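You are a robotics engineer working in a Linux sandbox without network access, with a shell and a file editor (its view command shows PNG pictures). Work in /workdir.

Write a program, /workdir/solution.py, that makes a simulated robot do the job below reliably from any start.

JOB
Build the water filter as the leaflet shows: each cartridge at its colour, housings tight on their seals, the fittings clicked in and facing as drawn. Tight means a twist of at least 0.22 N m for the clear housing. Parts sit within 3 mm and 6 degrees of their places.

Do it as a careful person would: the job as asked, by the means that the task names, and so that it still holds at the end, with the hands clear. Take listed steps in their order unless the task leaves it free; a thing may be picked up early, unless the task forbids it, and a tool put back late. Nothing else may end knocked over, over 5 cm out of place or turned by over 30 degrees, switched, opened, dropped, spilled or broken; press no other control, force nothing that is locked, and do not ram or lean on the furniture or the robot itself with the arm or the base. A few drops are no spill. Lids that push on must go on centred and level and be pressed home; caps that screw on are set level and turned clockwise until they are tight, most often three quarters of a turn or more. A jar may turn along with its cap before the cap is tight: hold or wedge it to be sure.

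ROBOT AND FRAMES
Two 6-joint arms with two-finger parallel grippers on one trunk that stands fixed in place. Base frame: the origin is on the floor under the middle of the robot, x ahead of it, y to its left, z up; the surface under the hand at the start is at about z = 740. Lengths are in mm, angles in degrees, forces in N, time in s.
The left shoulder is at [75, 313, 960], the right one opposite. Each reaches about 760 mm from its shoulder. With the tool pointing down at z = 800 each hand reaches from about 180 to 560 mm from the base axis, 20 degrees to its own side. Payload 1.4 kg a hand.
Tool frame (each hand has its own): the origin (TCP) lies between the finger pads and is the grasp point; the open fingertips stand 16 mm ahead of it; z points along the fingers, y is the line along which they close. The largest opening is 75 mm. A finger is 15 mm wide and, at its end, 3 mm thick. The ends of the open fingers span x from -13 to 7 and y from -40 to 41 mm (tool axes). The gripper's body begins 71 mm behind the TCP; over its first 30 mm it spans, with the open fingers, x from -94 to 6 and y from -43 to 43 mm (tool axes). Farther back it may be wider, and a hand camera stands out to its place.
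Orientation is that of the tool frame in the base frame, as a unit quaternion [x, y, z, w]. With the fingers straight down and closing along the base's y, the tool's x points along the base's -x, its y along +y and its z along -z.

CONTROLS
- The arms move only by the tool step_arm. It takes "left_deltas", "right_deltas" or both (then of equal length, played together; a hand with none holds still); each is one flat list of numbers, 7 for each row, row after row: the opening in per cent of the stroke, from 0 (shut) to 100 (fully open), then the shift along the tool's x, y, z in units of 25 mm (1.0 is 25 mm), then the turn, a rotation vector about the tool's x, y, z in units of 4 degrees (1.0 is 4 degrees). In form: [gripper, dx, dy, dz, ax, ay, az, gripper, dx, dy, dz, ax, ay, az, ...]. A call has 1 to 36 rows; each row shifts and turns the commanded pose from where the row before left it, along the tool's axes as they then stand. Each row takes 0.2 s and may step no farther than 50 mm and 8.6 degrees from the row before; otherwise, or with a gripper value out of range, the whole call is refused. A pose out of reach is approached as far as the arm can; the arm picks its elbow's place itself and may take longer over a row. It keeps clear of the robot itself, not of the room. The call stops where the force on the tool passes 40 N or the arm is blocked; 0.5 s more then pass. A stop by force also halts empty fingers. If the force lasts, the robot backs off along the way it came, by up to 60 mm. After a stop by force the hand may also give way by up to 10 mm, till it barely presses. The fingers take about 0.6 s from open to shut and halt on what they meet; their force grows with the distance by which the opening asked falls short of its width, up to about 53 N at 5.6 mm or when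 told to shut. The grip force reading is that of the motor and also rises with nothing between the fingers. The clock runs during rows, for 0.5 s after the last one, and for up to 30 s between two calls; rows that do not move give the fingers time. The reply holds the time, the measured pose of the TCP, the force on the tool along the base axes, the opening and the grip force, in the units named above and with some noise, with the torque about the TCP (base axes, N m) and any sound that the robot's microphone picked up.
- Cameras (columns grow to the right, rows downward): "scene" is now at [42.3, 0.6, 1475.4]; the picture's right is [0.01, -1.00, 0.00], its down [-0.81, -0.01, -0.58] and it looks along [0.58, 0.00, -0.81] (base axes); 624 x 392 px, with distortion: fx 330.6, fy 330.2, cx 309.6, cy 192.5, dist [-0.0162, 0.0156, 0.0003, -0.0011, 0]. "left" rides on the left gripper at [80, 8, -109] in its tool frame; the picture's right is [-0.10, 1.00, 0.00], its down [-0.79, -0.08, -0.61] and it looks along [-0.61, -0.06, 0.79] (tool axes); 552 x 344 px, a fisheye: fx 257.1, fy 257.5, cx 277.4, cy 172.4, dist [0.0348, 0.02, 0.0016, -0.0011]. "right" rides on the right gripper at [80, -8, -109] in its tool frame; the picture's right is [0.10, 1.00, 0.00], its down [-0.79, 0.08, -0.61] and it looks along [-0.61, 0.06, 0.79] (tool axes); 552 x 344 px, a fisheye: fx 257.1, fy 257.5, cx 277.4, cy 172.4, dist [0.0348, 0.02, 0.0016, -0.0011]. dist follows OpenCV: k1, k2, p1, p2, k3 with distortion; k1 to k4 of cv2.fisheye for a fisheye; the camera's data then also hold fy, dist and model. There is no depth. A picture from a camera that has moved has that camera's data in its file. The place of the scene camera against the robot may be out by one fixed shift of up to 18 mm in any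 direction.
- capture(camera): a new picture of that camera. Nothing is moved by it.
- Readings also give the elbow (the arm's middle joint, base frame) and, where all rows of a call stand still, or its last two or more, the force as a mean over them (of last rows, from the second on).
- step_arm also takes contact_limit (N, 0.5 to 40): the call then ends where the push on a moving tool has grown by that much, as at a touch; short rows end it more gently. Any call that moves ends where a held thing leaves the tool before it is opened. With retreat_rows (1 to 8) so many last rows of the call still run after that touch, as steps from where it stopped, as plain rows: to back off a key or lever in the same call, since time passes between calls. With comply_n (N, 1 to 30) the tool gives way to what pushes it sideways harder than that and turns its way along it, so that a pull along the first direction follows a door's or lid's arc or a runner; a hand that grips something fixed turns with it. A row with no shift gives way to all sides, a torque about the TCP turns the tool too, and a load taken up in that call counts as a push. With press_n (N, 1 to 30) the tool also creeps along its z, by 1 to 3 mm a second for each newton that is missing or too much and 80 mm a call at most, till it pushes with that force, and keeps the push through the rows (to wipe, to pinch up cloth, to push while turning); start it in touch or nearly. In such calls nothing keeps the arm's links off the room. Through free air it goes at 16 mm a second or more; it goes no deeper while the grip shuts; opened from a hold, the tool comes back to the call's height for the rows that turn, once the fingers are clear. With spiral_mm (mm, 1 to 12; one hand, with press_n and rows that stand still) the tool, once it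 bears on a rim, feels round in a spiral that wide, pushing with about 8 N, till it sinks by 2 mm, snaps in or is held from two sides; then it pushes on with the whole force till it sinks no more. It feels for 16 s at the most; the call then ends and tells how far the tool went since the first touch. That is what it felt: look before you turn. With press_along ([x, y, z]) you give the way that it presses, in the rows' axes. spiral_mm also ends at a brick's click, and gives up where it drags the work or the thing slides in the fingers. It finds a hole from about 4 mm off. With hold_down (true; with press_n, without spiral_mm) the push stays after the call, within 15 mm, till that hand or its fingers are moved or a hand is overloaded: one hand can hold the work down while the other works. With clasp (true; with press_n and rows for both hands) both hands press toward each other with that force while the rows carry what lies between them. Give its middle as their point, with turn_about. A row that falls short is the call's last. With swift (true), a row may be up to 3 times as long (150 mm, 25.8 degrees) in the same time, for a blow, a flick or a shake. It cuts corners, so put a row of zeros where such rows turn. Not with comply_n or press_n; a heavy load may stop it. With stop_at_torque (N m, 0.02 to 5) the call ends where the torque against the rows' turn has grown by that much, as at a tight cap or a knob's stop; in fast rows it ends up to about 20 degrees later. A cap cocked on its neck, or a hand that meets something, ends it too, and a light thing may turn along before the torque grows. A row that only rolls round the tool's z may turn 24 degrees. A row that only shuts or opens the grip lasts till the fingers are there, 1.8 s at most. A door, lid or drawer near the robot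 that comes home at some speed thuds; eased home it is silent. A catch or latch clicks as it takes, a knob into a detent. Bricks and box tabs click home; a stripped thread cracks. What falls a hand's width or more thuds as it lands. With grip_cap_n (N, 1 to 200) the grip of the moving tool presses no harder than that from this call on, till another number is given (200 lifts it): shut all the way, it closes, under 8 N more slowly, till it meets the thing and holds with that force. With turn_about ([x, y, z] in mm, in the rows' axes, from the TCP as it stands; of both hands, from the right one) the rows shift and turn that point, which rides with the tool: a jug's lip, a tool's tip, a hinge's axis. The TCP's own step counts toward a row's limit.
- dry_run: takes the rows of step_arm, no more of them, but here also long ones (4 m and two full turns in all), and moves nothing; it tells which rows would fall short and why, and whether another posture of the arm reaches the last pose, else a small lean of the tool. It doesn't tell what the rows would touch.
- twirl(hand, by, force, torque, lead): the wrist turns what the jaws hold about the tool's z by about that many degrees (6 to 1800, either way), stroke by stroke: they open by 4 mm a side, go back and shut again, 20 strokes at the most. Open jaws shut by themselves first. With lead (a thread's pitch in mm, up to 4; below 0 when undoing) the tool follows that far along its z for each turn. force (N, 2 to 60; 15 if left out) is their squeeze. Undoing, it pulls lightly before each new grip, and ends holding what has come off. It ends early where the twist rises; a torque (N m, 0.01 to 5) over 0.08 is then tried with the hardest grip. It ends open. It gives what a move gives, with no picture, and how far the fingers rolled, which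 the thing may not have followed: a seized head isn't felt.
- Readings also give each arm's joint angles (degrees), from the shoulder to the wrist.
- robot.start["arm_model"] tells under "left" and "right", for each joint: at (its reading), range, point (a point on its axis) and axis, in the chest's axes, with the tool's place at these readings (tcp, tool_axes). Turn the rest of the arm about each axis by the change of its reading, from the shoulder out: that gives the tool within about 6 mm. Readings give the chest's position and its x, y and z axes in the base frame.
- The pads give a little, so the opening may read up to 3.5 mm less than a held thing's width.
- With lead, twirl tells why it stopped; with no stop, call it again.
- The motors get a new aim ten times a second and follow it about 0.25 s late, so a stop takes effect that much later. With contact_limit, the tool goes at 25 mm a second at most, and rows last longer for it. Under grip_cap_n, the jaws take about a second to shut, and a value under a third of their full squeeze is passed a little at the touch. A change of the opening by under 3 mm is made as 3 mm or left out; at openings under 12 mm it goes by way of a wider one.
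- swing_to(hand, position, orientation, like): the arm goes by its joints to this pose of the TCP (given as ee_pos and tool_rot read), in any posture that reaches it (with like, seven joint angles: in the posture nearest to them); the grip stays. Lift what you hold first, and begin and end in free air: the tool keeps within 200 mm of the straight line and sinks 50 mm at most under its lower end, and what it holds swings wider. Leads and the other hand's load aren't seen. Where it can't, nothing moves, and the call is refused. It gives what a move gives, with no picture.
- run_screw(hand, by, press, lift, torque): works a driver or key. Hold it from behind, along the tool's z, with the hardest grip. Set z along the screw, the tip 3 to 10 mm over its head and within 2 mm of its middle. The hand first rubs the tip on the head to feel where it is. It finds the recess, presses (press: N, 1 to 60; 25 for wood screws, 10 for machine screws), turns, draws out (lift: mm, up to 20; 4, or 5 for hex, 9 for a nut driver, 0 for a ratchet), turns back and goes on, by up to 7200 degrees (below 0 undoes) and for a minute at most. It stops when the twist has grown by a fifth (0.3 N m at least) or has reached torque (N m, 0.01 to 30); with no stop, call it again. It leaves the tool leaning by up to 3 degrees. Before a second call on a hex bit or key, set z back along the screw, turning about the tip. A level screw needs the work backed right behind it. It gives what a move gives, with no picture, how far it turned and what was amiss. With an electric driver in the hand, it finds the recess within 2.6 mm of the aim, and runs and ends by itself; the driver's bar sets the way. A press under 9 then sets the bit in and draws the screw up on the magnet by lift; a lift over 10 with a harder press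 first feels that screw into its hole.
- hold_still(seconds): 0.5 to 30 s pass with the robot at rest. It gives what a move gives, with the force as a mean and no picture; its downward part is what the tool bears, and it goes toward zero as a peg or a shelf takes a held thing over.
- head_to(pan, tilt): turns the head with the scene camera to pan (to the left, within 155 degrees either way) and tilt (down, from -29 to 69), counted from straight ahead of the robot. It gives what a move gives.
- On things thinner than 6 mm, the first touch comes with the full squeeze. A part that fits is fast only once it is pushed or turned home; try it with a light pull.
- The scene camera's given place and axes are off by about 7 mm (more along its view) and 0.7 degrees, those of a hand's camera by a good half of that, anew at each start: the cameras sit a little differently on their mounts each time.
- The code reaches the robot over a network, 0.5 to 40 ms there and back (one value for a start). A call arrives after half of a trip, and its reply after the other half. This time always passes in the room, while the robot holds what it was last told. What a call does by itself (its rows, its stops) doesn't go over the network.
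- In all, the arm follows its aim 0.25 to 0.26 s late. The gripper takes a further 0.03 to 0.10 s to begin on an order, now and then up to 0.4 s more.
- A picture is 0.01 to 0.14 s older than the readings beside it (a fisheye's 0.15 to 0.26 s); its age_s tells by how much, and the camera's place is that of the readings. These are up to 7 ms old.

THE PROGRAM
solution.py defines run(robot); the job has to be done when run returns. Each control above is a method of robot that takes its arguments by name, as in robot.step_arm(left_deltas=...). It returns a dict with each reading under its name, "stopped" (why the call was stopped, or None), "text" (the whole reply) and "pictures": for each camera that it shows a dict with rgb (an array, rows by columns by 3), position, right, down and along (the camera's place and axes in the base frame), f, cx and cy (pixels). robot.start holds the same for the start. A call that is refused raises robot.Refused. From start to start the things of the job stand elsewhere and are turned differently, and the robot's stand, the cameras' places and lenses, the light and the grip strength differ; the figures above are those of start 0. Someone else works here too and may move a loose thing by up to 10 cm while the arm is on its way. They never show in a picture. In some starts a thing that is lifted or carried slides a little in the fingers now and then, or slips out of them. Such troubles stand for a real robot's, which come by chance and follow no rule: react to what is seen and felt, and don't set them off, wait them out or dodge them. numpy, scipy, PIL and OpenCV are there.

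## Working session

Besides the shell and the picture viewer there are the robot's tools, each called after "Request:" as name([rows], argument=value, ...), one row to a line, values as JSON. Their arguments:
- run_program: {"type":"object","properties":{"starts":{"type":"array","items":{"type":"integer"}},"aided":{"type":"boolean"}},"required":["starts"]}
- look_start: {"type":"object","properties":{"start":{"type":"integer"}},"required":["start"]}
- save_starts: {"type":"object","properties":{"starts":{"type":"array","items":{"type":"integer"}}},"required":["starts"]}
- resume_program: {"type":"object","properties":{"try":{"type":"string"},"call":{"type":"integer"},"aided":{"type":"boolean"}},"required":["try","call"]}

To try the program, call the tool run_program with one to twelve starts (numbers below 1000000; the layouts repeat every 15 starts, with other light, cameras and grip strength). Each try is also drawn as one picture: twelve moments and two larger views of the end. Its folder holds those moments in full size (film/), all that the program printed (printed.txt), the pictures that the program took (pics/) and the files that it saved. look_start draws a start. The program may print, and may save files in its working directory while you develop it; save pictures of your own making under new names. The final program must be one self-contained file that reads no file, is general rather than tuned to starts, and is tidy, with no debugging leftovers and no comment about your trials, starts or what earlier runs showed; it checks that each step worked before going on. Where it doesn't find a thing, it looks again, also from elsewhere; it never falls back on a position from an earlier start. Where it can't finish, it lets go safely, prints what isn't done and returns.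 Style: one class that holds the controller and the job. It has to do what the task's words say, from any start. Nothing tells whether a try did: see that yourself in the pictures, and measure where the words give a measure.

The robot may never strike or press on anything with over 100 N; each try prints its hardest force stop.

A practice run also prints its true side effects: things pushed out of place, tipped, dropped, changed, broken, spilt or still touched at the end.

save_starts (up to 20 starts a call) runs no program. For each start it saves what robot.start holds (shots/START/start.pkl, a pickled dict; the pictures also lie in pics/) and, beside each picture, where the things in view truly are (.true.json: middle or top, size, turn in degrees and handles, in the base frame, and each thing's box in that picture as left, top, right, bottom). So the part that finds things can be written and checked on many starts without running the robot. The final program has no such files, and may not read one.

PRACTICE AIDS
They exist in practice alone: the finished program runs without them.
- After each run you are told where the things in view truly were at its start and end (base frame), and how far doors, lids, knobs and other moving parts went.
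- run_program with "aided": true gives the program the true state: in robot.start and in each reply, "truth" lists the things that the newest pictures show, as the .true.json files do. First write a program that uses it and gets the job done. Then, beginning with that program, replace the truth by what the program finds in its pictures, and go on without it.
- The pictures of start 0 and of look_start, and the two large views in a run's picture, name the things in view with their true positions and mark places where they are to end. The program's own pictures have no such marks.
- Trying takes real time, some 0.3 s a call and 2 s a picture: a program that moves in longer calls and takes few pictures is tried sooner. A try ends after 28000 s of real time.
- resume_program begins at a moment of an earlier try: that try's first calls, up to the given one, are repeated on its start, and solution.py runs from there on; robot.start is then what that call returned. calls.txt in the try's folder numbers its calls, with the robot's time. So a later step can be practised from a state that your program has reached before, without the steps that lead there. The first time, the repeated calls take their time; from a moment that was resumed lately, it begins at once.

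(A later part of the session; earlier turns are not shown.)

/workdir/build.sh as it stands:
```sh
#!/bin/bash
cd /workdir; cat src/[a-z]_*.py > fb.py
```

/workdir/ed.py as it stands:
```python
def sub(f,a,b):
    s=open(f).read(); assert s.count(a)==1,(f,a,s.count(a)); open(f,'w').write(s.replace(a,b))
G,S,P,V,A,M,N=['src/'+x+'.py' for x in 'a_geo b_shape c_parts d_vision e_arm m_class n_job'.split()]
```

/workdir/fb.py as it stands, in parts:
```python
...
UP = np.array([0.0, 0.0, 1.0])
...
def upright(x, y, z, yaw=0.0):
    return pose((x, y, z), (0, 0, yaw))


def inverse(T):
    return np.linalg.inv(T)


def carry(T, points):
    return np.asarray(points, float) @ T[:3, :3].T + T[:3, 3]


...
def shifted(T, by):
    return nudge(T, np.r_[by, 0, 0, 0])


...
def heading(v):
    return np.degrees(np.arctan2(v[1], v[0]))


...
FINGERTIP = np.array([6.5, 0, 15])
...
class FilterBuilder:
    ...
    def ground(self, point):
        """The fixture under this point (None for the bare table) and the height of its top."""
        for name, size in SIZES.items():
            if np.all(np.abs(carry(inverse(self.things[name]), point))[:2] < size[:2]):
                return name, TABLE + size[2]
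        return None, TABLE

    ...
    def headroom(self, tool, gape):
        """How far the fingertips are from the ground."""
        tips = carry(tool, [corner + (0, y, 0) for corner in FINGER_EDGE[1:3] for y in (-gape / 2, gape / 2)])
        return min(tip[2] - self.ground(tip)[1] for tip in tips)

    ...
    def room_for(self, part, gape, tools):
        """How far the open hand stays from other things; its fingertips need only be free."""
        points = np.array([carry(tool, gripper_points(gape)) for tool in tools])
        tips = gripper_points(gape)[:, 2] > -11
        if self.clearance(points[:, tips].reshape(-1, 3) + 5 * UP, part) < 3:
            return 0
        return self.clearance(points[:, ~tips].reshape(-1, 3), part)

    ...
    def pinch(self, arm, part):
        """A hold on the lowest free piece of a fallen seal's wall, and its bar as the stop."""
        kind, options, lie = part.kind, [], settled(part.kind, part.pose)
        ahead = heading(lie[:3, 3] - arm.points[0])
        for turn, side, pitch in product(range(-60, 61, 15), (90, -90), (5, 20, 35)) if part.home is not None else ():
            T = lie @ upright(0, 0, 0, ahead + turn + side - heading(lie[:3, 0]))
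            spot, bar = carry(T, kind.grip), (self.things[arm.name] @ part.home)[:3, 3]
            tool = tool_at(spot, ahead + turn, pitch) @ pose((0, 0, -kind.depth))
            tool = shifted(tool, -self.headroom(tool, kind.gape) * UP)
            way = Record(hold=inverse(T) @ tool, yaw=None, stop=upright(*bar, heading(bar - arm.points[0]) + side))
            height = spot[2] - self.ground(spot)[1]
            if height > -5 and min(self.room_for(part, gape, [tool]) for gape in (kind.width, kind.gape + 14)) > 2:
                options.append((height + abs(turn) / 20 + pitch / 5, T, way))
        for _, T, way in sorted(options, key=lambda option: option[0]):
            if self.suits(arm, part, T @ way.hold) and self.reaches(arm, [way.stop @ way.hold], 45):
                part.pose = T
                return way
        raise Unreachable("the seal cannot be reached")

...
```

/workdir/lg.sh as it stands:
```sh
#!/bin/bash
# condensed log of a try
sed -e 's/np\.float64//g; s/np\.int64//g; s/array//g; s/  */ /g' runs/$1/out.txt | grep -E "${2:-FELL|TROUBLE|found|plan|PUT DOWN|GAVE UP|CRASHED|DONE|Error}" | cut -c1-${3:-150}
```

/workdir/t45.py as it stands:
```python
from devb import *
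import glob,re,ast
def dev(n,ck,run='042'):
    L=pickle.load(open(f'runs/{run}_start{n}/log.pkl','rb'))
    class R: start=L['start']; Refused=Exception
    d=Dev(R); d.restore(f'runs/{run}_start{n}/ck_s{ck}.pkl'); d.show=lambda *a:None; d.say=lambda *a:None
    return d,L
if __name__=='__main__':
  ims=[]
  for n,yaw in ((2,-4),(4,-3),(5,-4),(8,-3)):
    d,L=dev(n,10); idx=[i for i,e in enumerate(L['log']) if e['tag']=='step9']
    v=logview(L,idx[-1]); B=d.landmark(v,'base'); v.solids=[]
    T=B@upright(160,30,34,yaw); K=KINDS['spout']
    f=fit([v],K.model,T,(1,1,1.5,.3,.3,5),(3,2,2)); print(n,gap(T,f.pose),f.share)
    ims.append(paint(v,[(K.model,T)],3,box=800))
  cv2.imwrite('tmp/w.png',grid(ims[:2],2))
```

Request:
run_program(starts=[69,70,71,72,73,74,75,76], aided=true)

```text
start 69: the program ran to its end; ended at 671 s after 445 calls; force stops 0; side effects: none; picture: runs/050_start69/film.png
truly, at the start (base frame, mm): filter base middle [491.0, 8.0, 770.0], turned -87.0 degrees; red seal middle [344.0, 433.0, 762.0], turned -90.0 degrees; sediment cartridge middle [527.0, 348.0, 802.0], turned -90.0 degrees; red seal middle [343.0, 349.0, 762.0], turned -90.0 degrees; carbon cartridge middle [527.0, 264.0, 802.0], turned -90.0 degrees; red seal middle [343.0, 265.0, 762.0], turned -90.0 degrees; mineral cartridge middle [528.0, 432.0, 802.0], turned -90.0 degrees; clear housing middle [521.0, -272.0, 819.0], turned -97.0 degrees; clear housing middle [512.0, -356.0, 819.0], turned -97.0 degrees; clear housing middle [502.0, -439.0, 819.0], turned -97.0 degrees; inlet elbow middle [436.0, 407.0, 776.0], turned -90.0 degrees; pressure gauge middle [435.0, 298.0, 787.0], turned -90.0 degrees; swan-neck spout middle [396.0, -311.0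, 827.0], turned -97.0 degrees; tap wheel middle [385.0, -411.0, 764.0], turned -97.0 degrees; cartridge board middle [435.0, 348.0, 754.0], turned -90.0 degrees; housing board middle [452.0, -349.0, 754.0], turned -97.0 degrees
truly, at the end (base frame, mm): filter base middle [491.0, 8.0, 770.0], turned -87.0 degrees; red seal middle [344.0, 433.0, 762.0], turned -90.0 degrees; sediment cartridge middle [527.0, 347.0, 802.0], turned -90.0 degrees; red seal middle [491.0, 8.0, 774.0], turned -89.0 degrees; carbon cartridge middle [526.0, 263.0, 802.0], turned -90.0 degrees; red seal middle [496.0, -77.0, 774.0], turned -48.0 degrees; mineral cartridge middle [472.0, 387.0, 770.0], turned -4.0 degrees; clear housing middle [521.0, -272.0, 819.0], turned -97.0 degrees; clear housing middle [512.0, -356.0, 819.0], turned -97.0 degrees; clear housing middle [502.0, -439.0, 819.0], turned -97.0 degrees; inlet elbow middle [435.0, 407.0, 776.0], turned -88.0 degrees; pressure gauge middle [435.0, 298.0, 787.0], turned -89.0 degrees; swan-neck spout middle [396.0, -311.0, 827.0], turned -97.0 degrees; tap wheel middle [385.0, -411.0, 764.0], turned -97.0 degrees; cartridge board middle [435.0, 348.0, 754.0], turned -90.0 degrees; housing board middle [452.0, -349.0, 754.0], turned -97.0 degrees

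start 70: the program ran to its end; ended at 635 s after 446 calls; force stops 0; side effects: none; picture: runs/050_start70/film.png
truly, at the start (base frame, mm): filter base middle [486.0, 23.0, 770.0], turned -96.0 degrees; red seal middle [373.0, 439.0, 762.0], turned -90.0 degrees; sediment cartridge middle [557.0, 355.0, 802.0], turned -90.0 degrees; red seal middle [373.0, 355.0, 762.0], turned -90.0 degrees; carbon cartridge middle [557.0, 271.0, 802.0], turned -90.0 degrees; red seal middle [373.0, 271.0, 762.0], turned -90.0 degrees; mineral cartridge middle [557.0, 439.0, 802.0], turned -90.0 degrees; clear housing middle [517.0, -248.0, 819.0], turned -96.0 degrees; clear housing middle [509.0, -331.0, 819.0], turned -96.0 degrees; clear housing middle [500.0, -415.0, 819.0], turned -96.0 degrees; inlet elbow middle [465.0, 413.0, 776.0], turned -90.0 degrees; pressure gauge middle [465.0, 305.0, 787.0], turned -90.0 degrees; swan-neck spout middle [392.0, -289.0, 827.0], turned -96.0 degrees; tap wheel middle [382.0, -389.0, 764.0], turned -96.0 degrees; cartridge board middle [465.0, 355.0, 754.0], turned -90.0 degrees; housing board middle [449.0, -325.0, 754.0], turned -96.0 degrees
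truly, at the end (base frame, mm): filter base middle [486.0, 23.0, 770.0], turned -96.0 degrees; red seal middle [496.0, 107.0, 774.0], turned -134.0 degrees; sediment cartridge middle [557.0, 355.0, 802.0], turned -90.0 degrees; red seal middle [487.0, 23.0, 774.0], turned -159.0 degrees; carbon cartridge middle [557.0, 271.0, 802.0], turned -90.0 degrees; red seal middle [477.0, -62.0, 774.0], turned -104.0 degrees; mineral cartridge middle [557.0, 439.0, 802.0], turned -90.0 degrees; clear housing middle [517.0, -248.0, 819.0], turned -96.0 degrees; clear housing middle [509.0, -331.0, 819.0], turned -96.0 degrees; clear housing middle [500.0, -415.0, 819.0], turned -96.0 degrees; inlet elbow middle [465.0, 413.0, 776.0], turned -90.0 degrees; pressure gauge middle [465.0, 305.0, 787.0], turned -90.0 degrees; swan-neck spout middle [392.0, -289.0, 827.0], turned -96.0 degrees; tap wheel middle [382.0, -389.0, 764.0], turned -96.0 degrees; cartridge board middle [465.0, 355.0, 754.0], turned -90.0 degrees; housing board middle [449.0, -325.0, 754.0], turned -96.0 degrees

start 71: the program ran to its end; ended at 752 s after 515 calls; force stops 0; side effects: none; picture: runs/050_start71/film.png
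truly, at the start (base frame, mm): filter base middle [506.0, -2.0, 770.0], turned -85.0 degrees; red seal middle [347.0, 444.0, 762.0], turned -95.0 degrees; sediment cartridge middle [523.0, 345.0, 802.0], turned -95.0 degrees; red seal middle [340.0, 360.0, 762.0], turned -95.0 degrees; carbon cartridge middle [516.0, 261.0, 802.0], turned -95.0 degrees; red seal middle [333.0, 277.0, 762.0], turned -95.0 degrees; mineral cartridge middle [530.0, 429.0, 802.0], turned -95.0 degrees; clear housing middle [506.0, -259.0, 819.0], turned -85.0 degrees; clear housing middle [513.0, -342.0, 819.0], turned -85.0 degrees; clear housing middle [520.0, -426.0, 819.0], turned -85.0 degrees; inlet elbow middle [436.0, 411.0, 776.0], turned -95.0 degrees; pressure gauge middle [427.0, 303.0, 787.0], turned -95.0 degrees; swan-neck spout middle [391.0, -321.0, 827.0], turned -85.0 degrees; tap wheel middle [399.0, -422.0, 764.0], turned -85.0 degrees; cartridge board middle [431.0, 353.0, 754.0], turned -95.0 degrees; housing board middle [453.0, -347.0, 754.0], turned -85.0 degrees
truly, at the end (base frame, mm): filter base middle [506.0, -2.0, 770.0], turned -85.0 degrees; red seal middle [499.0, 82.0, 774.0], turned -82.0 degrees; sediment cartridge middle [523.0, 345.0, 802.0], turned -95.0 degrees; red seal middle [506.0, -2.0, 774.0], turned -114.0 degrees; carbon cartridge middle [516.0, 261.0, 802.0], turned -95.0 degrees; red seal middle [513.0, -87.0, 774.0], turned -49.0 degrees; mineral cartridge middle [531.0, 429.0, 802.0], turned -95.0 degrees; clear housing middle [506.0, -259.0, 819.0], turned -85.0 degrees; clear housing middle [513.0, -342.0, 819.0], turned -85.0 degrees; clear housing middle [520.0, -426.0, 819.0], turned -85.0 degrees; inlet elbow middle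 [437.0, 411.0, 776.0], turned -95.0 degrees; pressure gauge middle [428.0, 303.0, 787.0], turned -95.0 degrees; swan-neck spout middle [391.0, -321.0, 827.0], turned -85.0 degrees; tap wheel middle [399.0, -422.0, 764.0], turned -85.0 degrees; cartridge board middle [432.0, 353.0, 754.0], turned -95.0 degrees; housing board middle [453.0, -347.0, 754.0], turned -85.0 degrees

start 72: the program ran to its end; ended at 724 s after 492 calls; force stops 0; side effects: none; picture: runs/050_start72/film.png
truly, at the start (base frame, mm): filter base middle [502.0, 4.0, 770.0], turned -87.0 degrees; red seal middle [368.0, 432.0, 762.0], turned -89.0 degrees; sediment cartridge middle [554.0, 351.0, 802.0], turned -89.0 degrees; red seal middle [370.0, 348.0, 762.0], turned -89.0 degrees; carbon cartridge middle [555.0, 267.0, 802.0], turned -89.0 degrees; red seal middle [371.0, 264.0, 762.0], turned -89.0 degrees; mineral cartridge middle [552.0, 435.0, 802.0], turned -89.0 degrees; clear housing middle [515.0, -263.0, 819.0], turned -91.0 degrees; clear housing middle [514.0, -347.0, 819.0], turned -91.0 degrees; clear housing middle [513.0, -431.0, 819.0], turned -91.0 degrees; inlet elbow middle [461.0, 408.0, 776.0], turned -89.0 degrees; pressure gauge middle [462.0, 300.0, 787.0], turned -89.0 degrees; swan-neck spout middle [394.0, -314.0, 827.0], turned -91.0 degrees; tap wheel middle [393.0, -415.0, 764.0], turned -91.0 degrees; housing board middle [454.0, -346.0, 754.0], turned -91.0 degrees; cartridge board middle [462.0, 350.0, 754.0], turned -89.0 degrees
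truly, at the end (base frame, mm): filter base middle [502.0, 4.0, 770.0], turned -87.0 degrees; red seal middle [498.0, 89.0, 774.0], turned -68.0 degrees; sediment cartridge middle [554.0, 351.0, 802.0], turned -89.0 degrees; red seal middle [502.0, 4.0, 774.0], turned -120.0 degrees; carbon cartridge middle [556.0, 267.0, 802.0], turned -89.0 degrees; red seal middle [507.0, -81.0, 774.0], turned -91.0 degrees; mineral cartridge middle [553.0, 435.0, 802.0], turned -89.0 degrees; clear housing middle [515.0, -263.0, 819.0], turned -91.0 degrees; clear housing middle [514.0, -347.0, 819.0], turned -91.0 degrees; clear housing middle [513.0, -431.0, 819.0], turned -91.0 degrees; inlet elbow middle [461.0, 408.0, 776.0], turned -89.0 degrees; pressure gauge middle [463.0, 300.0, 787.0], turned -89.0 degrees; swan-neck spout middle [394.0, -314.0, 827.0], turned -91.0 degrees; tap wheel middle [393.0, -415.0, 764.0], turned -91.0 degrees; cartridge board middle [462.0, 350.0, 754.0], turned -89.0 degrees; housing board middle [454.0, -346.0, 754.0], turned -91.0 degrees

start 73: the program ran to its end; ended at 766 s after 492 calls; force stops 0; side effects: none; picture: runs/050_start73/film.png
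truly, at the start (base frame, mm): filter base middle [492.0, 52.0, 770.0], turned -86.0 degrees; red seal middle [345.0, 480.0, 762.0], turned -84.0 degrees; sediment cartridge middle [537.0, 414.0, 802.0], turned -84.0 degrees; red seal middle [354.0, 396.0, 762.0], turned -84.0 degrees; carbon cartridge middle [545.0, 331.0, 802.0], turned -84.0 degrees; red seal middle [362.0, 313.0, 762.0], turned -84.0 degrees; mineral cartridge middle [528.0, 498.0, 802.0], turned -84.0 degrees; clear housing middle [532.0, -215.0, 819.0], turned -89.0 degrees; clear housing middle [532.0, -299.0, 819.0], turned -89.0 degrees; clear housing middle [533.0, -383.0, 819.0], turned -89.0 degrees; inlet elbow middle [439.0, 464.0, 776.0], turned -84.0 degrees; pressure gauge middle [450.0, 356.0, 787.0], turned -84.0 degrees; swan-neck spout middle [412.0, -269.0, 827.0], turned -90.0 degrees; tap wheel middle [413.0, -370.0, 764.0], turned -89.0 degrees; cartridge board middle [445.0, 405.0, 754.0], turned -84.0 degrees; housing board middle [472.0, -299.0, 754.0], turned -89.0 degrees
truly, at the end (base frame, mm): filter base middle [492.0, 52.0, 770.0], turned -86.0 degrees; red seal middle [354.0, 477.0, 762.0], turned -82.0 degrees; sediment cartridge middle [547.0, 419.0, 802.0], turned -82.0 degrees; red seal middle [336.0, 377.0, 758.0], turned 11.0 degrees; carbon cartridge middle [559.0, 336.0, 802.0], turned -82.0 degrees; red seal middle [347.0, 242.0, 742.0], turned -89.0 degrees; mineral cartridge middle [536.0, 503.0, 802.0], turned -82.0 degrees; clear housing middle [532.0, -215.0, 819.0], turned -89.0 degrees; clear housing middle [532.0, -299.0, 819.0], turned -89.0 degrees; clear housing middle [533.0, -383.0, 819.0], turned -89.0 degrees; inlet elbow middle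 [448.0, 465.0, 776.0], turned -82.0 degrees; pressure gauge middle [463.0, 357.0, 787.0], turned -82.0 degrees; swan-neck spout middle [412.0, -269.0, 827.0], turned -90.0 degrees; tap wheel middle [413.0, -370.0, 764.0], turned -89.0 degrees; cartridge board middle [456.0, 407.0, 754.0], turned -82.0 degrees; housing board middle [472.0, -299.0, 754.0], turned -89.0 degrees

start 74: the program ran to its end; ended at 600 s after 415 calls; force stops 0; side effects: none; picture: runs/050_start74/film.png
truly, at the start (base frame, mm): filter base middle [519.0, 27.0, 770.0], turned -91.0 degrees; red seal middle [373.0, 439.0, 762.0], turned -90.0 degrees; sediment cartridge middle [557.0, 355.0, 802.0], turned -90.0 degrees; red seal middle [373.0, 355.0, 762.0], turned -90.0 degrees; carbon cartridge middle [557.0, 271.0, 802.0], turned -90.0 degrees; red seal middle [373.0, 271.0, 762.0], turned -90.0 degrees; mineral cartridge middle [557.0, 439.0, 802.0], turned -90.0 degrees; clear housing middle [520.0, -266.0, 819.0], turned -91.0 degrees; clear housing middle [519.0, -350.0, 819.0], turned -91.0 degrees; clear housing middle [518.0, -434.0, 819.0], turned -91.0 degrees; inlet elbow middle [465.0, 413.0, 776.0], turned -90.0 degrees; pressure gauge middle [465.0, 305.0, 787.0], turned -90.0 degrees; swan-neck spout middle [399.0, -318.0, 827.0], turned -91.0 degrees; tap wheel middle [398.0, -419.0, 764.0], turned -91.0 degrees; housing board middle [459.0, -349.0, 754.0], turned -91.0 degrees; cartridge board middle [465.0, 355.0, 754.0], turned -90.0 degrees
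truly, at the end (base frame, mm): filter base middle [519.0, 27.0, 770.0], turned -91.0 degrees; red seal middle [373.0, 439.0, 762.0], turned -90.0 degrees; sediment cartridge middle [557.0, 355.0, 802.0], turned -90.0 degrees; red seal middle [519.0, 26.0, 774.0], turned -155.0 degrees; carbon cartridge middle [557.0, 271.0, 802.0], turned -90.0 degrees; red seal middle [517.0, -59.0, 774.0], turned -100.0 degrees; mineral cartridge middle [517.0, -58.0, 836.0], turned -140.0 degrees; clear housing middle [520.0, -266.0, 819.0], turned -91.0 degrees; clear housing middle [519.0, -350.0, 819.0], turned -91.0 degrees; clear housing middle [518.0, -434.0, 819.0], turned -91.0 degrees; inlet elbow middle [465.0, 413.0, 776.0], turned -90.0 degrees; pressure gauge middle [465.0, 305.0, 787.0], turned -84.0 degrees; swan-neck spout middle [399.0, -318.0, 827.0], turned -91.0 degrees; tap wheel middle [398.0, -419.0, 764.0], turned -91.0 degrees; cartridge board middle [465.0, 355.0, 754.0], turned -90.0 degrees; housing board middle [459.0, -349.0, 754.0], turned -91.0 degrees

start 75: the program ran to its end; ended at 730 s after 488 calls; force stops 0; side effects: none; picture: runs/050_start75/film.png
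truly, at the start (base frame, mm): filter base middle [506.0, 53.0, 770.0], turned -78.0 degrees; red seal middle [373.0, 484.0, 762.0], turned -91.0 degrees; sediment cartridge middle [555.0, 396.0, 802.0], turned -91.0 degrees; red seal middle [371.0, 400.0, 762.0], turned -91.0 degrees; carbon cartridge middle [553.0, 312.0, 802.0], turned -91.0 degrees; red seal middle [369.0, 316.0, 762.0], turned -91.0 degrees; mineral cartridge middle [557.0, 480.0, 802.0], turned -91.0 degrees; clear housing middle [531.0, -213.0, 819.0], turned -94.0 degrees; clear housing middle [526.0, -296.0, 819.0], turned -94.0 degrees; clear housing middle [521.0, -380.0, 819.0], turned -94.0 degrees; inlet elbow middle [464.0, 457.0, 776.0], turned -91.0 degrees; pressure gauge middle [462.0, 348.0, 787.0], turned -91.0 degrees; swan-neck spout middle [408.0, -258.0, 827.0], turned -94.0 degrees; tap wheel middle [402.0, -359.0, 764.0], turned -94.0 degrees; housing board middle [466.0, -293.0, 754.0], turned -94.0 degrees; cartridge board middle [463.0, 398.0, 754.0], turned -91.0 degrees
truly, at the end (base frame, mm): filter base middle [506.0, 53.0, 770.0], turned -78.0 degrees; red seal middle [488.0, 137.0, 774.0], turned -123.0 degrees; sediment cartridge middle [555.0, 396.0, 802.0], turned -91.0 degrees; red seal middle [505.0, 53.0, 774.0], turned -160.0 degrees; carbon cartridge middle [553.0, 312.0, 802.0], turned -91.0 degrees; red seal middle [354.0, 251.0, 742.0], turned -92.0 degrees; mineral cartridge middle [556.0, 480.0, 802.0], turned -91.0 degrees; clear housing middle [531.0, -213.0, 819.0], turned -94.0 degrees; clear housing middle [526.0, -296.0, 819.0], turned -94.0 degrees; clear housing middle [521.0, -380.0, 819.0], turned -94.0 degrees; inlet elbow middle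 [464.0, 456.0, 776.0], turned -91.0 degrees; pressure gauge middle [462.0, 347.0, 787.0], turned -91.0 degrees; swan-neck spout middle [408.0, -258.0, 827.0], turned -94.0 degrees; tap wheel middle [402.0, -359.0, 764.0], turned -94.0 degrees; cartridge board middle [463.0, 397.0, 754.0], turned -91.0 degrees; housing board middle [466.0, -293.0, 754.0], turned -94.0 degrees

start 76: the program ran to its end; ended at 631 s after 439 calls; force stops 0; side effects: none; picture: runs/050_start76/film.png
truly, at the start (base frame, mm): filter base middle [501.0, 21.0, 770.0], turned -88.0 degrees; red seal middle [378.0, 435.0, 762.0], turned -89.0 degrees; sediment cartridge middle [564.0, 355.0, 802.0], turned -89.0 degrees; red seal middle [380.0, 351.0, 762.0], turned -89.0 degrees; carbon cartridge middle [566.0, 271.0, 802.0], turned -89.0 degrees; red seal middle [382.0, 267.0, 762.0], turned -89.0 degrees; mineral cartridge middle [562.0, 439.0, 802.0], turned -89.0 degrees; clear housing middle [516.0, -258.0, 819.0], turned -83.0 degrees; clear housing middle [526.0, -341.0, 819.0], turned -83.0 degrees; clear housing middle [536.0, -425.0, 819.0], turned -83.0 degrees; inlet elbow middle [471.0, 411.0, 776.0], turned -89.0 degrees; pressure gauge middle [473.0, 303.0, 787.0], turned -89.0 degrees; swan-neck spout middle [403.0, -325.0, 827.0], turned -83.0 degrees; tap wheel middle [416.0, -426.0, 764.0], turned -83.0 degrees; housing board middle [466.0, -349.0, 754.0], turned -83.0 degrees; cartridge board middle [472.0, 353.0, 754.0], turned -89.0 degrees
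truly, at the end (base frame, mm): filter base middle [501.0, 21.0, 770.0], turned -88.0 degrees; red seal middle [499.0, 105.0, 774.0], turned -68.0 degrees; sediment cartridge middle [565.0, 355.0, 802.0], turned -89.0 degrees; red seal middle [501.0, 21.0, 774.0], turned -96.0 degrees; carbon cartridge middle [567.0, 271.0, 802.0], turned -89.0 degrees; red seal middle [504.0, -64.0, 774.0], turned -104.0 degrees; mineral cartridge middle [563.0, 439.0, 802.0], turned -89.0 degrees; clear housing middle [516.0, -258.0, 819.0], turned -83.0 degrees; clear housing middle [526.0, -341.0, 819.0], turned -83.0 degrees; clear housing middle [536.0, -425.0, 819.0], turned -83.0 degrees; inlet elbow middle [472.0, 411.0, 776.0], turned -89.0 degrees; pressure gauge middle [474.0, 303.0, 787.0], turned -89.0 degrees; swan-neck spout middle [403.0, -325.0, 827.0], turned -83.0 degrees; tap wheel middle [416.0, -426.0, 764.0], turned -83.0 degrees; housing board middle [466.0, -349.0, 754.0], turned -83.0 degrees; cartridge board middle [473.0, 353.0, 754.0], turned -89.0 degrees
```

```bash
cd /workdir; for n in 69 70 71 72 73 74 75 76; do echo == $n; ./lg.sh 050_start$n "FELL|TROUBLE|gripped|PUT DOWN|GAVE UP|CRASHED|DONE|Error" 170; done
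```

```text
== 69
[138] gripped 0.05 [-0.99 -1.27 -0.97 -0.61 0.15 -0.4 ] 29.4 3.5
[161] FELL seal [([344, 433, 762], 0, -90.0), ([343, 349, 762], 0, -90.0), ([326, 217, 750], 18, -67.0)]
[222] gripped 0.58 [-2.39 -1.91 -5.86 -0.77 0.48 0.29] 5.6 17.2
[242] PUT DOWN seal [338. 269. 764.] 0 [([344, 433, 762], 0, -90.0), ([343, 349, 762], 0, -90.0), ([340, 264, 762], 0, -49.0)]
[259] gripped 0.57 [ 1.49 -0.55 -0.56 0.08 0.1 0.11] 29.4 3.9
[273] TROUBLE stopped in row 5 (left hand): the held thing left the tool; the commanded pose is now the measured one
[342] DONE seal [([85.1, 0.5, 34.0], 0, 39)] thud
[367] gripped 0.63 [-0.44 0.39 -0.03 0.2 0.17 0.03] 27.3 7.1
[388] FELL seal [([344, 433, 762], 0, -90.0), ([329, 305, 754], 0, -94.0), ([496, -77, 774], 0, -48.0)]
[448] gripped 0.68 [-0.96 0.61 -5.3 0.33 0.14 0.24] 5.3 17.5
[468] PUT DOWN seal [338. 353. 763.] 0 [([344, 433, 762], 0, -90.0), ([340, 348, 762], 0, -43.0), ([496, -77, 774], 0, -48.0)]
[490] gripped 0.24 [ 0.05 -0.26 -0.43 -0.13 0.01 0.05] 28.2 4.5
[513] DONE seal [([0.0, 0.0, 34.0], 0, -2), ([85.1, 0.5, 34.0], 0, 39)] 
[534] gripped 0.68 [ 0.67 -0.19 0.71 -0.11 -0.35 -0.33] 36.0 21.0
[563] FELL orange cartridge [([472, 387, 770], 90, -4.0)]
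[610] TROUBLE the orange cartridge cannot be reached
[630] TROUBLE the orange cartridge cannot be reached
[650] TROUBLE the orange cartridge cannot be reached
[650] GAVE UP 3 the orange cartridge cannot be reached
== 70
[130] gripped 0.08 [ 0.13 -0.14 -0.17 -0.03 0.62 0.13] 28.6 4.6
[152] FELL seal [([373, 439, 762], 0, -90.0), ([373, 355, 762], 0, -90.0), ([360, 231, 753], 24, -89.0)]
[214] gripped 0.6 [-1.23 -0.63 -6.22 -0.33 0.03 0.06] 5.6 16.6
[232] PUT DOWN seal [371. 271. 764.] 0 [([373, 439, 762], 0, -90.0), ([373, 355, 762], 0, -90.0), ([372, 271, 762], 0, -69.0)]
[252] gripped 0.44 [ 0.02 -0.02 -0.4 -0.15 -0.2 0.01] 29.1 3.6
[274] DONE seal [([85.5, -0.1, 34.0], 0, -8)] 
[295] gripped 0.48 [ 3.16 1.23 0.43 0.4 -0.66 0.27] 26.9 6.9
[317] FELL seal [([373, 439, 762], 0, -90.0), ([356, 312, 754], 0, -91.0), ([477, -62, 774], 0, -104.0)]
[376] gripped 0.47 [-0.7 -0.65 -5.86 -0.12 0.05 0.01] 5.1 17.2
[393] PUT DOWN seal [370. 355. 764.] 0 [([373, 439, 762], 0, -90.0), ([368, 354, 762], 1, -116.0), ([477, -62, 774], 0, -104.0)]
[411] gripped 0.29 [ 1.23 -0.36 -0.17 0.27 0.16 0.32] 27.2 6.4
[434] DONE seal [([-0.1, 1.0, 34.0], 0, -63), ([85.5, -0.1, 34.0], 0, -8)] 
[463] gripped 0.93 [-0.1 -0.76 1.21 -0.13 -0.28 -0.1 ] 28.7 4.5
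[486] FELL seal [([319, 257, 751], 19, -76.0), ([487, 23, 774], 0, -159.0), ([477, -62, 774], 0, -104.0)]
[551] gripped 0.46 [-0.96 -0.25 -4.4 -0.14 0.2 -0.05] 5.8 17.3
[572] PUT DOWN seal [369. 440. 764.] 0 [([370, 440, 762], 0, -86.0), ([487, 23, 774], 0, -159.0), ([477, -62, 774], 0, -104.0)]
[595] gripped 0.31 [ 0.27 1.02 -1.34 0.48 0.18 0.23] 27.5 6.7
[620] DONE seal [([-84.6, 1.2, 34.0], 0, -38), ([-0.1, 1.0, 34.0], 0, -63), ([85.5, -0.1, 34.0], 0, -8)] 
== 71
[131] gripped 0.08 [ 2.43 -0.33 0.85 -0.25 -0.69 -0.27] 28.6 5.4
[155] FELL seal [([347, 444, 762], 0, -95.0), ([340, 360, 762], 0, -95.0), ([318, 225, 750], 16, -73.0)]
[220] gripped 0.16 [-1.87 -1.61 -6.26 -0.57 0.58 0.03] 5.5 17.9
[239] PUT DOWN seal [319. 276. 764.] 0 [([347, 444, 762], 0, -95.0), ([340, 360, 762], 0, -95.0), ([329, 277, 762], 0, -51.0)]
[258] gripped 0.47 [ 2.61 -0.12 -0.33 0.17 -0.39 0.24] 27.7 6.6
[284] DONE seal [([85.3, -0.4, 34.0], 0, 36)] 
[307] gripped 0.21 [-0.44 0.77 0.13 0.09 0.29 0.35] 31.5 1.8
[328] FELL seal [([347, 444, 762], 0, -95.0), ([331, 329, 758], 9, -95.0), ([513, -87, 774], 0, -49.0)]
[388] gripped 0.62 [-1.82 2.67 -5.77 0.91 0.44 -0.01] 5.2 18.8
[407] PUT DOWN seal [327. 360. 764.] 0 [([347, 444, 762], 0, -95.0), ([334, 357, 762], 16, -84.0), ([513, -87, 774], 0, -49.0)]
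[417] TROUBLE the seal is not where it was
[492] gripped 0.46 [-0.65 -0.72 -5.59 0.12 0.13 -0.33] 5.5 18.2
[510] PUT DOWN seal [327. 360. 764.] 0 [([347, 444, 762], 0, -95.0), ([337, 359, 762], 0, -66.0), ([513, -87, 774], 0, -49.0)]
[530] gripped 0.24 [-0.5 -1.29 -0.99 -0.36 0.14 -0.51] 28.1 5.0
[556] DONE seal [([0.0, 0.0, 34.0], 0, -29), ([85.3, -0.4, 34.0], 0, 36)] 
[580] gripped 0.54 [0.48 0.53 0.28 0.28 0.12 0.1 ] 29.3 4.0
[603] FELL seal [([290, 245, 750], 17, -104.0), ([506, -2, 774], 0, -114.0), ([513, -87, 774], 0, -49.0)]
[665] gripped 0.14 [ 1.03 3.04 -6.18 0.91 -0.45 -0.23] 5.3 17.3
[687] PUT DOWN seal [335. 444. 765.] 0 [([346, 443, 762], 0, -25.0), ([506, -2, 774], 0, -114.0), ([513, -87, 774], 0, -49.0)]
[712] gripped 0.45 [-0.09 -0.13 -0.11 0.2 0.19 0.19] 26.7 6.8
[737] DONE seal [([-84.3, 0.3, 34.0], 0, 3), ([0.0, 0.0, 34.0], 0, -29), ([85.3, -0.4, 34.0], 0, 36)] 
== 72
[134] gripped 0.11 [ 0.06 -0.06 -0.5 -0.23 0.33 -0.48] 28.5 4.3
[158] FELL seal [([368, 432, 762], 0, -89.0), ([370, 348, 762], 0, -89.0), ([351, 211, 750], 16, -80.0)]
[217] gripped 0.28 [-1.36 -1.64 -6.51 -0.52 0.29 -0.1 ] 5.3 17.9
[220] TROUBLE stopped in row 5 (left hand): the held thing left the tool; the commanded pose is now the measured one
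[296] gripped 0.68 [-1.49 -1.96 -6.43 -0.34 0.41 0.05] 5.3 20.2
[314] PUT DOWN seal [369. 273. 764.] 0 [([368, 432, 762], 0, -89.0), ([370, 348, 762], 0, -89.0), ([368, 265, 762], 0, -56.0)]
[337] gripped 0.14 [ 0.01 0.74 -0.89 -0.18 0.32 0.01] 28.1 4.4
[364] DONE seal [([85.1, 0.5, 34.0], 0, -4)] 
[390] gripped 0.66 [-0.21 -0.79 -1. 0.36 0.13 0.17] 27.7 6.3
[412] FELL seal [([369, 432, 762], 0, -89.0), ([348, 284, 759], 10, -89.0), ([507, -81, 774], 0, -91.0)]
[472] gripped 0.61 [-0.37 -0.31 -5.53 0.1 0.07 -0.14] 5.3 18.8
[488] PUT DOWN seal [366. 357. 764.] 0 [([369, 432, 762], 0, -89.0), ([368, 348, 762], 0, -77.0), ([507, -81, 774], 0, -91.0)]
[512] gripped 0.6 [-0.4 0.59 -0.2 -0.18 0.34 0.06] 28.5 4.6
[536] DONE seal [([0.0, 0.0, 34.0], 0, -33), ([85.1, 0.5, 34.0], 0, -4)] 
[559] gripped 0.18 [ 0.7 0.61 -0.32 0.07 -0.21 0.09] 27.4 6.2
[581] FELL seal [([317, 268, 751], 18, -81.0), ([502, 4, 774], 0, -120.0), ([507, -81, 774], 0, -91.0)]
[644] gripped 0.63 [-0.15 1.39 -5.72 0.39 0.24 0.13] 5.3 18.9
[663] PUT DOWN seal [363. 441. 764.] 0 [([367, 431, 762], 0, -19.0), ([502, 4, 774], 0, -120.0), ([507, -81, 774], 0, -91.0)]
[682] gripped 0.42 [-0.01 0.33 -1.07 0.01 0.11 0.2 ] 28.9 4.4
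[709] DONE seal [([-85.1, 0.5, 34.0], 0, 19), ([0.0, 0.0, 34.0], 0, -33), ([85.1, 0.5, 34.0], 0, -4)] 
== 73
[127] gripped 0.37 [-0.13 0.12 -0.93 -0.04 0.49 -0.05] 27.3 6.3
[151] FELL seal [([345, 480, 762], 0, -84.0), ([354, 396, 762], 0, -84.0), ([346, 247, 742], 0, -84.0)]
[211] gripped 0.4 [-0.69 1.62 -5.35 0.61 -0.03 0.13] 0.0 22.1
[212] TROUBLE the hand has missed the seal
[292] gripped 0.25 [-0.86 2.82 -5.52 1.1 -0.01 0.09] 0.0 15.9
[293] TROUBLE the hand has missed the seal
[375] TROUBLE the hand does not get to the seal
[375] GAVE UP 0 the hand does not get to the seal
[409] gripped 0.69 [-2.15 2.1 -5.56 0.8 0.36 -0.07] 0.0 20.1
[410] TROUBLE the hand has missed the seal
[451] gripped 0.59 [-0.79 2.9 -5.61 0.93 -0.04 0.05] 0.0 19.5
[452] TROUBLE the hand has missed the seal
[491] gripped 0.37 [-0.34 3.34 -5.58 0.85 -0.02 0.09] 0.0 22.2
[491] TROUBLE the hand has missed the seal
[491] GAVE UP 1 the hand has missed the seal
[532] gripped 0.63 [-0.65 0.36 -0.41 -0.07 0.26 0.09] 27.0 7.3
[555] FELL seal [([354, 477, 762], 0, -82.0), ([324, 262, 749], 16, -84.0), ([348, 242, 742], 0, -89.0)]
[614] gripped 0.61 [-2.93 0.91 -5.23 0.12 0.69 -0.05] 7.3 34.6
[633] PUT DOWN seal [346. 396. 765.] 0 [([354, 477, 762], 0, -82.0), ([336, 377, 758], 17, 11.0), ([347, 242, 742], 0, -89.0)]
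[637] TROUBLE the seal is not where it was
[708] gripped 0.31 [-0.54 1.99 -5.53 0.61 0.09 0.01] 0.0 32.7
[709] TROUBLE the hand has missed the seal
[766] GAVE UP time
== 74
[131] gripped 0.5 [ 0.26 -0.71 -1.07 -0.28 0.14 -0.22] 28.8 4.3
[154] FELL seal [([373, 439, 762], 0, -90.0), ([373, 355, 762], 0, -90.0), ([364, 232, 753], 24, -88.0)]
[214] gripped 0.61 [-0.49 -0.6 -6.1 -0.25 0.06 0.07] 5.6 19.0
[232] PUT DOWN seal [383. 274. 764.] 0 [([373, 439, 762], 0, -90.0), ([373, 355, 762], 0, -90.0), ([369, 271, 762], 0, -77.0)]
[257] gripped 0.03 [-0.02 0.18 -0.37 0.06 0. 0.06] 27.4 7.1
[284] DONE seal [([86.0, -0.5, 34.0], 0, -9)] 
[307] gripped 0.19 [-0.62 -0.14 -0.68 -0.33 0.51 0.03] 27.2 6.5
[328] FELL seal [([373, 439, 762], 0, -90.0), ([365, 321, 754], 0, -92.0), ([517, -59, 774], 0, -100.0)]
[386] gripped 0.14 [-0.84 -0.1 -5.5 -0.15 0.13 -0.21] 5.2 14.6
[404] PUT DOWN seal [382. 358. 763.] 0 [([373, 439, 762], 0, -90.0), ([370, 354, 762], 0, -115.0), ([517, -59, 774], 0, -100.0)]
[423] gripped 0.58 [ 0.69 0.13 -0.57 -0.15 0.37 0.02] 27.5 4.8
[446] DONE seal [([1.0, 0.0, 34.0], 0, -64), ([86.0, -0.5, 34.0], 0, -9)] 
[468] gripped 0.07 [-0.59 0.22 1.48 0.13 0.21 0.2 ] 36.2 23.1
[496] FELL orange cartridge [([489, 337, 802], 0, -96.0)]
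[557] gripped 0.66 [-0.17 -0.58 0.19 0.38 0.02 -0.03] 36.9 23.4
[585] DONE orange cartridge [([85.0, -0.5, 96.0], 0, -49)] 
== 75
[135] gripped 0.39 [ 0.07 0.49 -1.66 -0.05 0.22 0.01] 28.1 5.6
[158] FELL seal [([373, 484, 762], 0, -91.0), ([371, 400, 762], 0, -91.0), ([354, 252, 742], 0, -92.0)]
[217] gripped 0.42 [ 0.02 2.68 -5.77 0.92 0.23 -0. ] 0.0 1.3
[218] TROUBLE the hand has missed the seal
[291] gripped 0.15 [-1.11 1.24 -5.98 0.5 0.18 -0.14] 0.0 40.8
[292] TROUBLE the hand has missed the seal
[370] gripped 0.33 [ 0.87 3.4 -6.04 1.13 -0.05 -0.04] 0.0 6.1
[371] TROUBLE the hand has missed the seal
[371] GAVE UP 0 the hand has missed the seal
[407] gripped 0.35 [ 1.17 -1.37 -1.31 -0.59 -0.09 -0.53] 28.6 4.8
[428] FELL seal [([372, 483, 762], 0, -91.0), ([361, 356, 754], 0, -91.0), ([354, 251, 742], 0, -92.0)]
[485] gripped 0.49 [ 0.17 0.55 -5.37 -0.03 -0.22 0.11] 5.3 16.5
[503] PUT DOWN seal [379. 399. 763.] 0 [([372, 483, 762], 0, -91.0), ([367, 397, 762], 0, -114.0), ([354, 251, 742], 0, -92.0)]
[525] gripped 0.33 [ 0.33 -0.23 -0.71 -0.33 -0.26 -0.1 ] 28.5 4.5
[548] DONE seal [([-0.2, -1.0, 34.0], 0, -82)] 
[570] gripped 0.39 [ 0.03 0.05 -1.53 -0.44 -0.4 0.01] 27.4 6.5
[592] FELL seal [([336, 352, 754], 0, -91.0), ([505, 53, 774], 0, -160.0), ([354, 251, 742], 0, -92.0)]
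[653] gripped 0.49 [ 0.08 -1.34 -3.64 -0.49 0.02 0.12] 5.1 18.5
[671] PUT DOWN seal [381. 484. 763.] 0 [([371, 483, 762], 0, -74.0), ([505, 53, 774], 0, -160.0), ([354, 251, 742], 0, -92.0)]
[690] gripped 0.68 [-0.04 0.92 -0.39 0.22 0.3 0.04] 27.7 6.1
[714] DONE seal [([-85.9, -0.1, 34.0], 0, -45), ([-0.2, -1.0, 34.0], 0, -82)] 
== 76
[128] gripped 0.45 [ 1.54 0.3 -1.32 0.06 -0.08 0.08] 28.7 3.9
[151] FELL seal [([378, 435, 762], 0, -89.0), ([380, 351, 762], 0, -89.0), ([364, 224, 752], 21, -82.0)]
[210] gripped 0.67 [-2.14 -1.53 -5.72 -0.35 0.45 -0.09] 5.5 19.3
[229] PUT DOWN seal [381. 265. 764.] 0 [([379, 435, 762], 0, -89.0), ([381, 351, 762], 0, -89.0), ([380, 268, 762], 0, -72.0)]
[250] gripped 0.65 [ 0.58 0.11 -0.51 -0.33 0.1 -0.08] 28.9 4.3
[276] DONE seal [([85.1, 0.0, 34.0], 0, -16)] 
[300] gripped 0.39 [-2.19 0.61 -1.56 0.3 0.51 0.13] 27.6 5.4
[321] FELL seal [([379, 435, 762], 0, -89.0), ([361, 300, 754], 0, -90.0), ([504, -64, 774], 0, -104.0)]
[380] gripped 0.66 [ 0.34 0.66 -5.13 0.15 0. 0.04] 5.1 18.7
[398] PUT DOWN seal [379. 350. 763.] 0 [([379, 435, 762], 0, -89.0), ([379, 350, 762], 0, -55.0), ([504, -64, 774], 0, -104.0)]
[419] gripped 0.58 [ 0. 0.17 0.02 -0.07 0.24 0.05] 27.2 8.4
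[444] DONE seal [([0.0, 0.0, 34.0], 0, -8), ([85.1, 0.0, 34.0], 0, -16)] 
[466] gripped 0.26 [ 2.62 0.2 0.63 0.02 -0.46 -0.04] 27.2 7.3
[488] FELL seal [([328, 270, 751], 18, -79.0), ([501, 21, 774], 0, -96.0), ([504, -64, 774], 0, -104.0)]
[550] gripped 0.7 [ 0.28 2.09 -5.37 0.77 -0.12 -0.04] 5.5 18.6
[570] PUT DOWN seal [377. 434. 764.] 0 [([377, 434, 762], 0, -20.0), ([501, 21, 774], 0, -96.0), ([504, -64, 774], 0, -104.0)]
[590] gripped 0.32 [ 0.12 0.27 -1.54 0. -0.02 0.15] 27.9 5.0
[615] DONE seal [([-84.0, 0.9, 34.0], 0, 20), ([0.0, 0.0, 34.0], 0, -8), ([85.1, 0.0, 34.0], 0, -16)] 
```

```bash
cd /workdir && ./lg.sh 050_start75 "." 190 | sed -n '/FELL/,/GAVE UP/p' | head -50; ls runs/050_start75 | head -50
```

```text
[158] FELL seal [([373, 484, 762], 0, -91.0), ([371, 400, 762], 0, -91.0), ([354, 252, 742], 0, -92.0)]
[158] CHECKPOINT f0 calls 120
[163] landmark left 0.95 31 [-2.28 -0.47 -1.02 -0.05 0.15 0.17]
[167] landmark left 0.88 72 [-3.32 0.24 -0.64 -0.02 0.09 0.24]
[172] landmark left 0.86 89 [-0.71 0.83 -1.57 0.09 0.22 -0.03]
[172] found seal 0.86 181 [361.74 249.9 743.6 ] 2.7
[203] landmark left 0.87 59 [-0.08 1.54 -1.24 0.08 0.1 0.3 ]
[203] locate seal 0.89 [-0.99 0.86 -0.36 -0.05 0.01 -0. ] 2.66
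[203] plan seal lean 5.0 None (([377., 315., 761.]), 0, (93.0))
[209] landmark left 0.92 62 [-1.58 0.14 0.4 0.09 -0.03 0.06]
[209] locate seal 0.79 [ 1.99 0.62 -1.3 0.12 0.22 0. ] 0.16
[217] gripped 0.42 [ 0.02 2.68 -5.77 0.92 0.23 -0. ] 0.0 1.3
[218] SLID seal [ -0.3 -28.4 15.6] 0 tool [364. 279. 769.] 0.0
[218] TROUBLE the hand has missed the seal
[234] survey base 0.78 [-0.01 0.07 -0. 0. 0. 0.01]
[234] survey left 0.56 [-0.48 0.24 -0. -0. 0. -0.3 ]
[234] survey right 0.55 [-0.01 0.01 -0. 0. -0. -0.04]
[234] TRUTH [('lter base', [506, 53, 770], 0, -78.0), ('red seal', [373, 484, 762], 0, -91.0), ('cartridge', [555, 396, 802], 0, -91.0), ('red seal', [371, 400, 762], 0, -91.0), ('cartridge'
[242] landmark left 0.94 33 [-3.22 0.12 -1.14 -0.04 0.23 0.23]
[246] landmark left 0.86 109 [-4.12 2.05 0.15 0.21 0.15 0.5 ]
[250] landmark left 0.84 91 [-1.68 0.28 -1.82 -0.07 0.13 0.03]
[250] found seal 0.81 162 [362.31 249.84 741.25] 3.31
[278] landmark left 0.89 58 [-0.6 0.63 -1.41 -0. 0.08 0.37]
[278] locate seal 0.87 [-1.29 0.07 0. -0.06 0. 0. ] 3.25
[278] plan seal lean 5.0 None (([377., 315., 761.]), 0, (93.0))
[284] landmark left 0.84 65 [-2.32 0.86 0.21 0.07 -0.03 0.44]
[284] locate seal 0.82 [ 1.46 0.53 -0.03 0.03 0.11 -0. ] 0.11
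[291] gripped 0.15 [-1.11 1.24 -5.98 0.5 0.18 -0.14] 0.0 40.8
[292] TROUBLE the hand has missed the seal
[308] survey base 0.78 [ 0. 0.07 -0. 0. 0. 0.01]
[308] survey left 0.56 [-0.44 0.04 -0. -0. 0. -0.18]
[308] survey right 0.54 [ 0. 0.09 -0. 0. -0. 0.03]
[308] TRUTH [('lter base', [506, 53, 770], 0, -78.0), ('red seal', [372, 484, 762], 0, -91.0), ('cartridge', [555, 396, 802], 0, -91.0), ('red seal', [371, 400, 762], 0, -91.0), ('cartridge'
[316] landmark left 0.98 33 [-2.25 0.36 -0.7 -0.03 0.14 0.35]
[320] landmark left 0.85 109 [-4.02 1.39 -0.06 0.18 0.15 0.39]
[324] landmark left 0.82 90 [-1.66 0.56 -1.09 -0.06 0. -0.11]
[324] found seal 0.79 161 [362.14 249.87 742.64] 2.76
[355] landmark left 0.91 59 [-1.16 0.97 -1.86 0.01 0.16 0.44]
[355] locate seal 0.9 [-1.9 0.45 -0.29 -0.05 0.02 0. ] 2.72
[355] plan seal lean 5.0 None (([377., 315., 761.]), 0, (93.0))
[361] landmark left 0.89 62 [-1.77 0.03 0.64 0.08 -0.05 0.18]
[361] locate seal 0.81 [ 1.89 0.71 -1.2 0.05 0.16 0. ] 0.14
[370] gripped 0.33 [ 0.87 3.4 -6.04 1.13 -0.05 -0.04] 0.0 6.1
[371] TROUBLE the hand has missed the seal
[371] GAVE UP 0 the hand has missed the seal
[428] FELL seal [([372, 483, 762], 0, -91.0), ([361, 356, 754], 0, -91.0), ([354, 251, 742], 0, -92.0)]
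[428] CHECKPOINT f1 calls 282
[432] landmark left 0.9 59 [-2.45 -0.57 -0.33 -0.01 0.1 0.25]
[436] landmark left 0.82 83 [-3.37 -0.36 -0.65 -0.03 0.12 0.35]
[440] landmark left 0.85 79 [-2.17 -0.98 -0.58 0.04 0.14 0.12]
calls.txt
ck_f0.pkl
ck_f1.pkl
ck_f2.pkl
ck_s0.pkl
ck_s1.pkl
ck_s2.pkl
ck_s3.pkl
film
film.png
log.pkl
out.txt
pics
printed.txt
solution.py
v027_locate.png
v028_locate.png
v034_locate.png
v035_locate.png
v040_locate.png
v041_locate.png
v046_locate.png
v047_locate.png
v048_locate.png
v049_locate.png
v055_locate.png
v056_locate.png
v057_held.png
v058_held.png
v058_hover.png
v059_locate.png
v060_locate.png
v062_held.png
v062_hover.png
v063_after.png
v064_locate.png
v065_locate.png
v071_locate.png
v072_locate.png
v073_held.png
v074_held.png
v074_hover.png
v075_locate.png
v076_locate.png
v078_held.png
v078_hover.png
v079_after.png
```

```bash
cd /workdir && python - <<'E'
from ed import *
sub(N,"""            tool = shifted(tool, -self.headroom(tool, kind.gape) * UP)
            way = Record(hold=inverse(T) @ tool, yaw=None, stop=upright(*bar, heading(bar - arm.points[0]) + side))
            height = spot[2] - self.ground(spot)[1]
            if height > -5 and min(self.room_for(part, gape, [tool]) for gape in (kind.width, kind.gape + 14)) > 2:
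                options.append((height + abs(turn) / 20 + pitch / 5, T, way))
""","""            tool = shifted(tool, -self.headroom(tool, kind.gape + 14) * UP)
            way = Record(hold=inverse(T) @ tool, yaw=None, stop=upright(*bar, heading(bar - arm.points[0]) + side))
            height = spot[2] - carry(tool, FINGERTIP)[2]
            if height > -4 and min(self.room_for(part, gape, [tool]) for gape in (kind.width, kind.gape + 14)) > 2:
                options.append((max(height, 2) + abs(turn) / 20 + pitch / 5, T, way))
""")
E
./build.sh; cat t69.py; cat t63.py | head -30
```

```text
from t63 import *
import time
for n in (63,64,65,66,67,68):
    txt=open(f'runs/049_start{n}/out.txt').read().replace('np.int64','')
    d,L=load(n,'s0','049'); arm=d.arms['left']; part=d.next_part('seal')
    for p in d.parts:
        if p.kind.name=='seal' and p is not part: p.state='lost'
    B=d.things['left']@part.home; res=[]
    for dx,dy,z,roll,yaw in ((8,-5,-3,-15,90),(-8,-5,-3,-15,-90),(-42,-10,-8,0,0),(42,-10,-8,0,0),(50,-10,-10,-22,-90),(80,-10,-20,0,0),(0,-45,-10,-20,180)):
        part.pose=B@upright(dx,dy,z,yaw)@pose(turn=(-roll,0,0))@pose((0,0,-1)); part.kind=FALLEN['seal']; t=time.time()
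        try:
            w=d.plan(arm,part,None); tool=part.pose@w.hold; s=carry(part.pose,part.kind.grip)
            res.append(f"h{s[2]-d.ground(s)[1]:.0f} yaw{heading(tool[:3,1])-90:.0f} lean{tilt(tool@pose(turn=(180,0,0))):.0f} {time.time()-t:.1f}s")
        except Unreachable: res.append('X')
    print(n,res)
from t45 import *
def load(n,ck,run='046'):
    L=pickle.load(open(f'runs/{run}_start{n}/log.pkl','rb'))
    class R: start=L['start']; Refused=Exception
    d=Dev(R); d.restore(f'runs/{run}_start{n}/ck_{ck}.pkl'); d.show=lambda *a:None; d.say=lambda *a:None
    return d,L
def why(d,arm,part,tool):
    poses=[d.backed_off(tool),tool,shifted(tool,40*UP)]
    r=d.room_for(part,part.kind.gape,poses); s=''
    for T in poses:
        j,m=solve(arm.true,T,np.array([0,35,80,20,90,0.]))
        s+='m' if m>.5 else 'b' if j[2]<45 else 'l%d'%np.argmin(np.abs(j[:,None]-arm.limits).min(1)) if np.abs(j[:,None]-arm.limits).min()<4 else 't' if meets_trunk(arm,j) else '.'
    return f'{r:.0f}{s}'
if __name__=='__main__':
  for n,ck,name in ((39,'s11','elbow'),(39,'s10','spout')):
    d,L=load(n,ck); part=d.next_part(name); arm=d.arms[part.kind.hand]; T=part.pose
    print(arm.limits.T); print(name,carry(T,middle(part.kind)),tilt(T),T[:3,:3].round(2))
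    for facing in (90,-90):
        print(facing,[(p,round(tilt(t@pose(turn=(180,0,0)))),why(d,arm,part,t)) for p in range(-175,181,10) for t in [d.grip_pose(part.kind,T,facing,p)] if t[2,2]<-.6])
```

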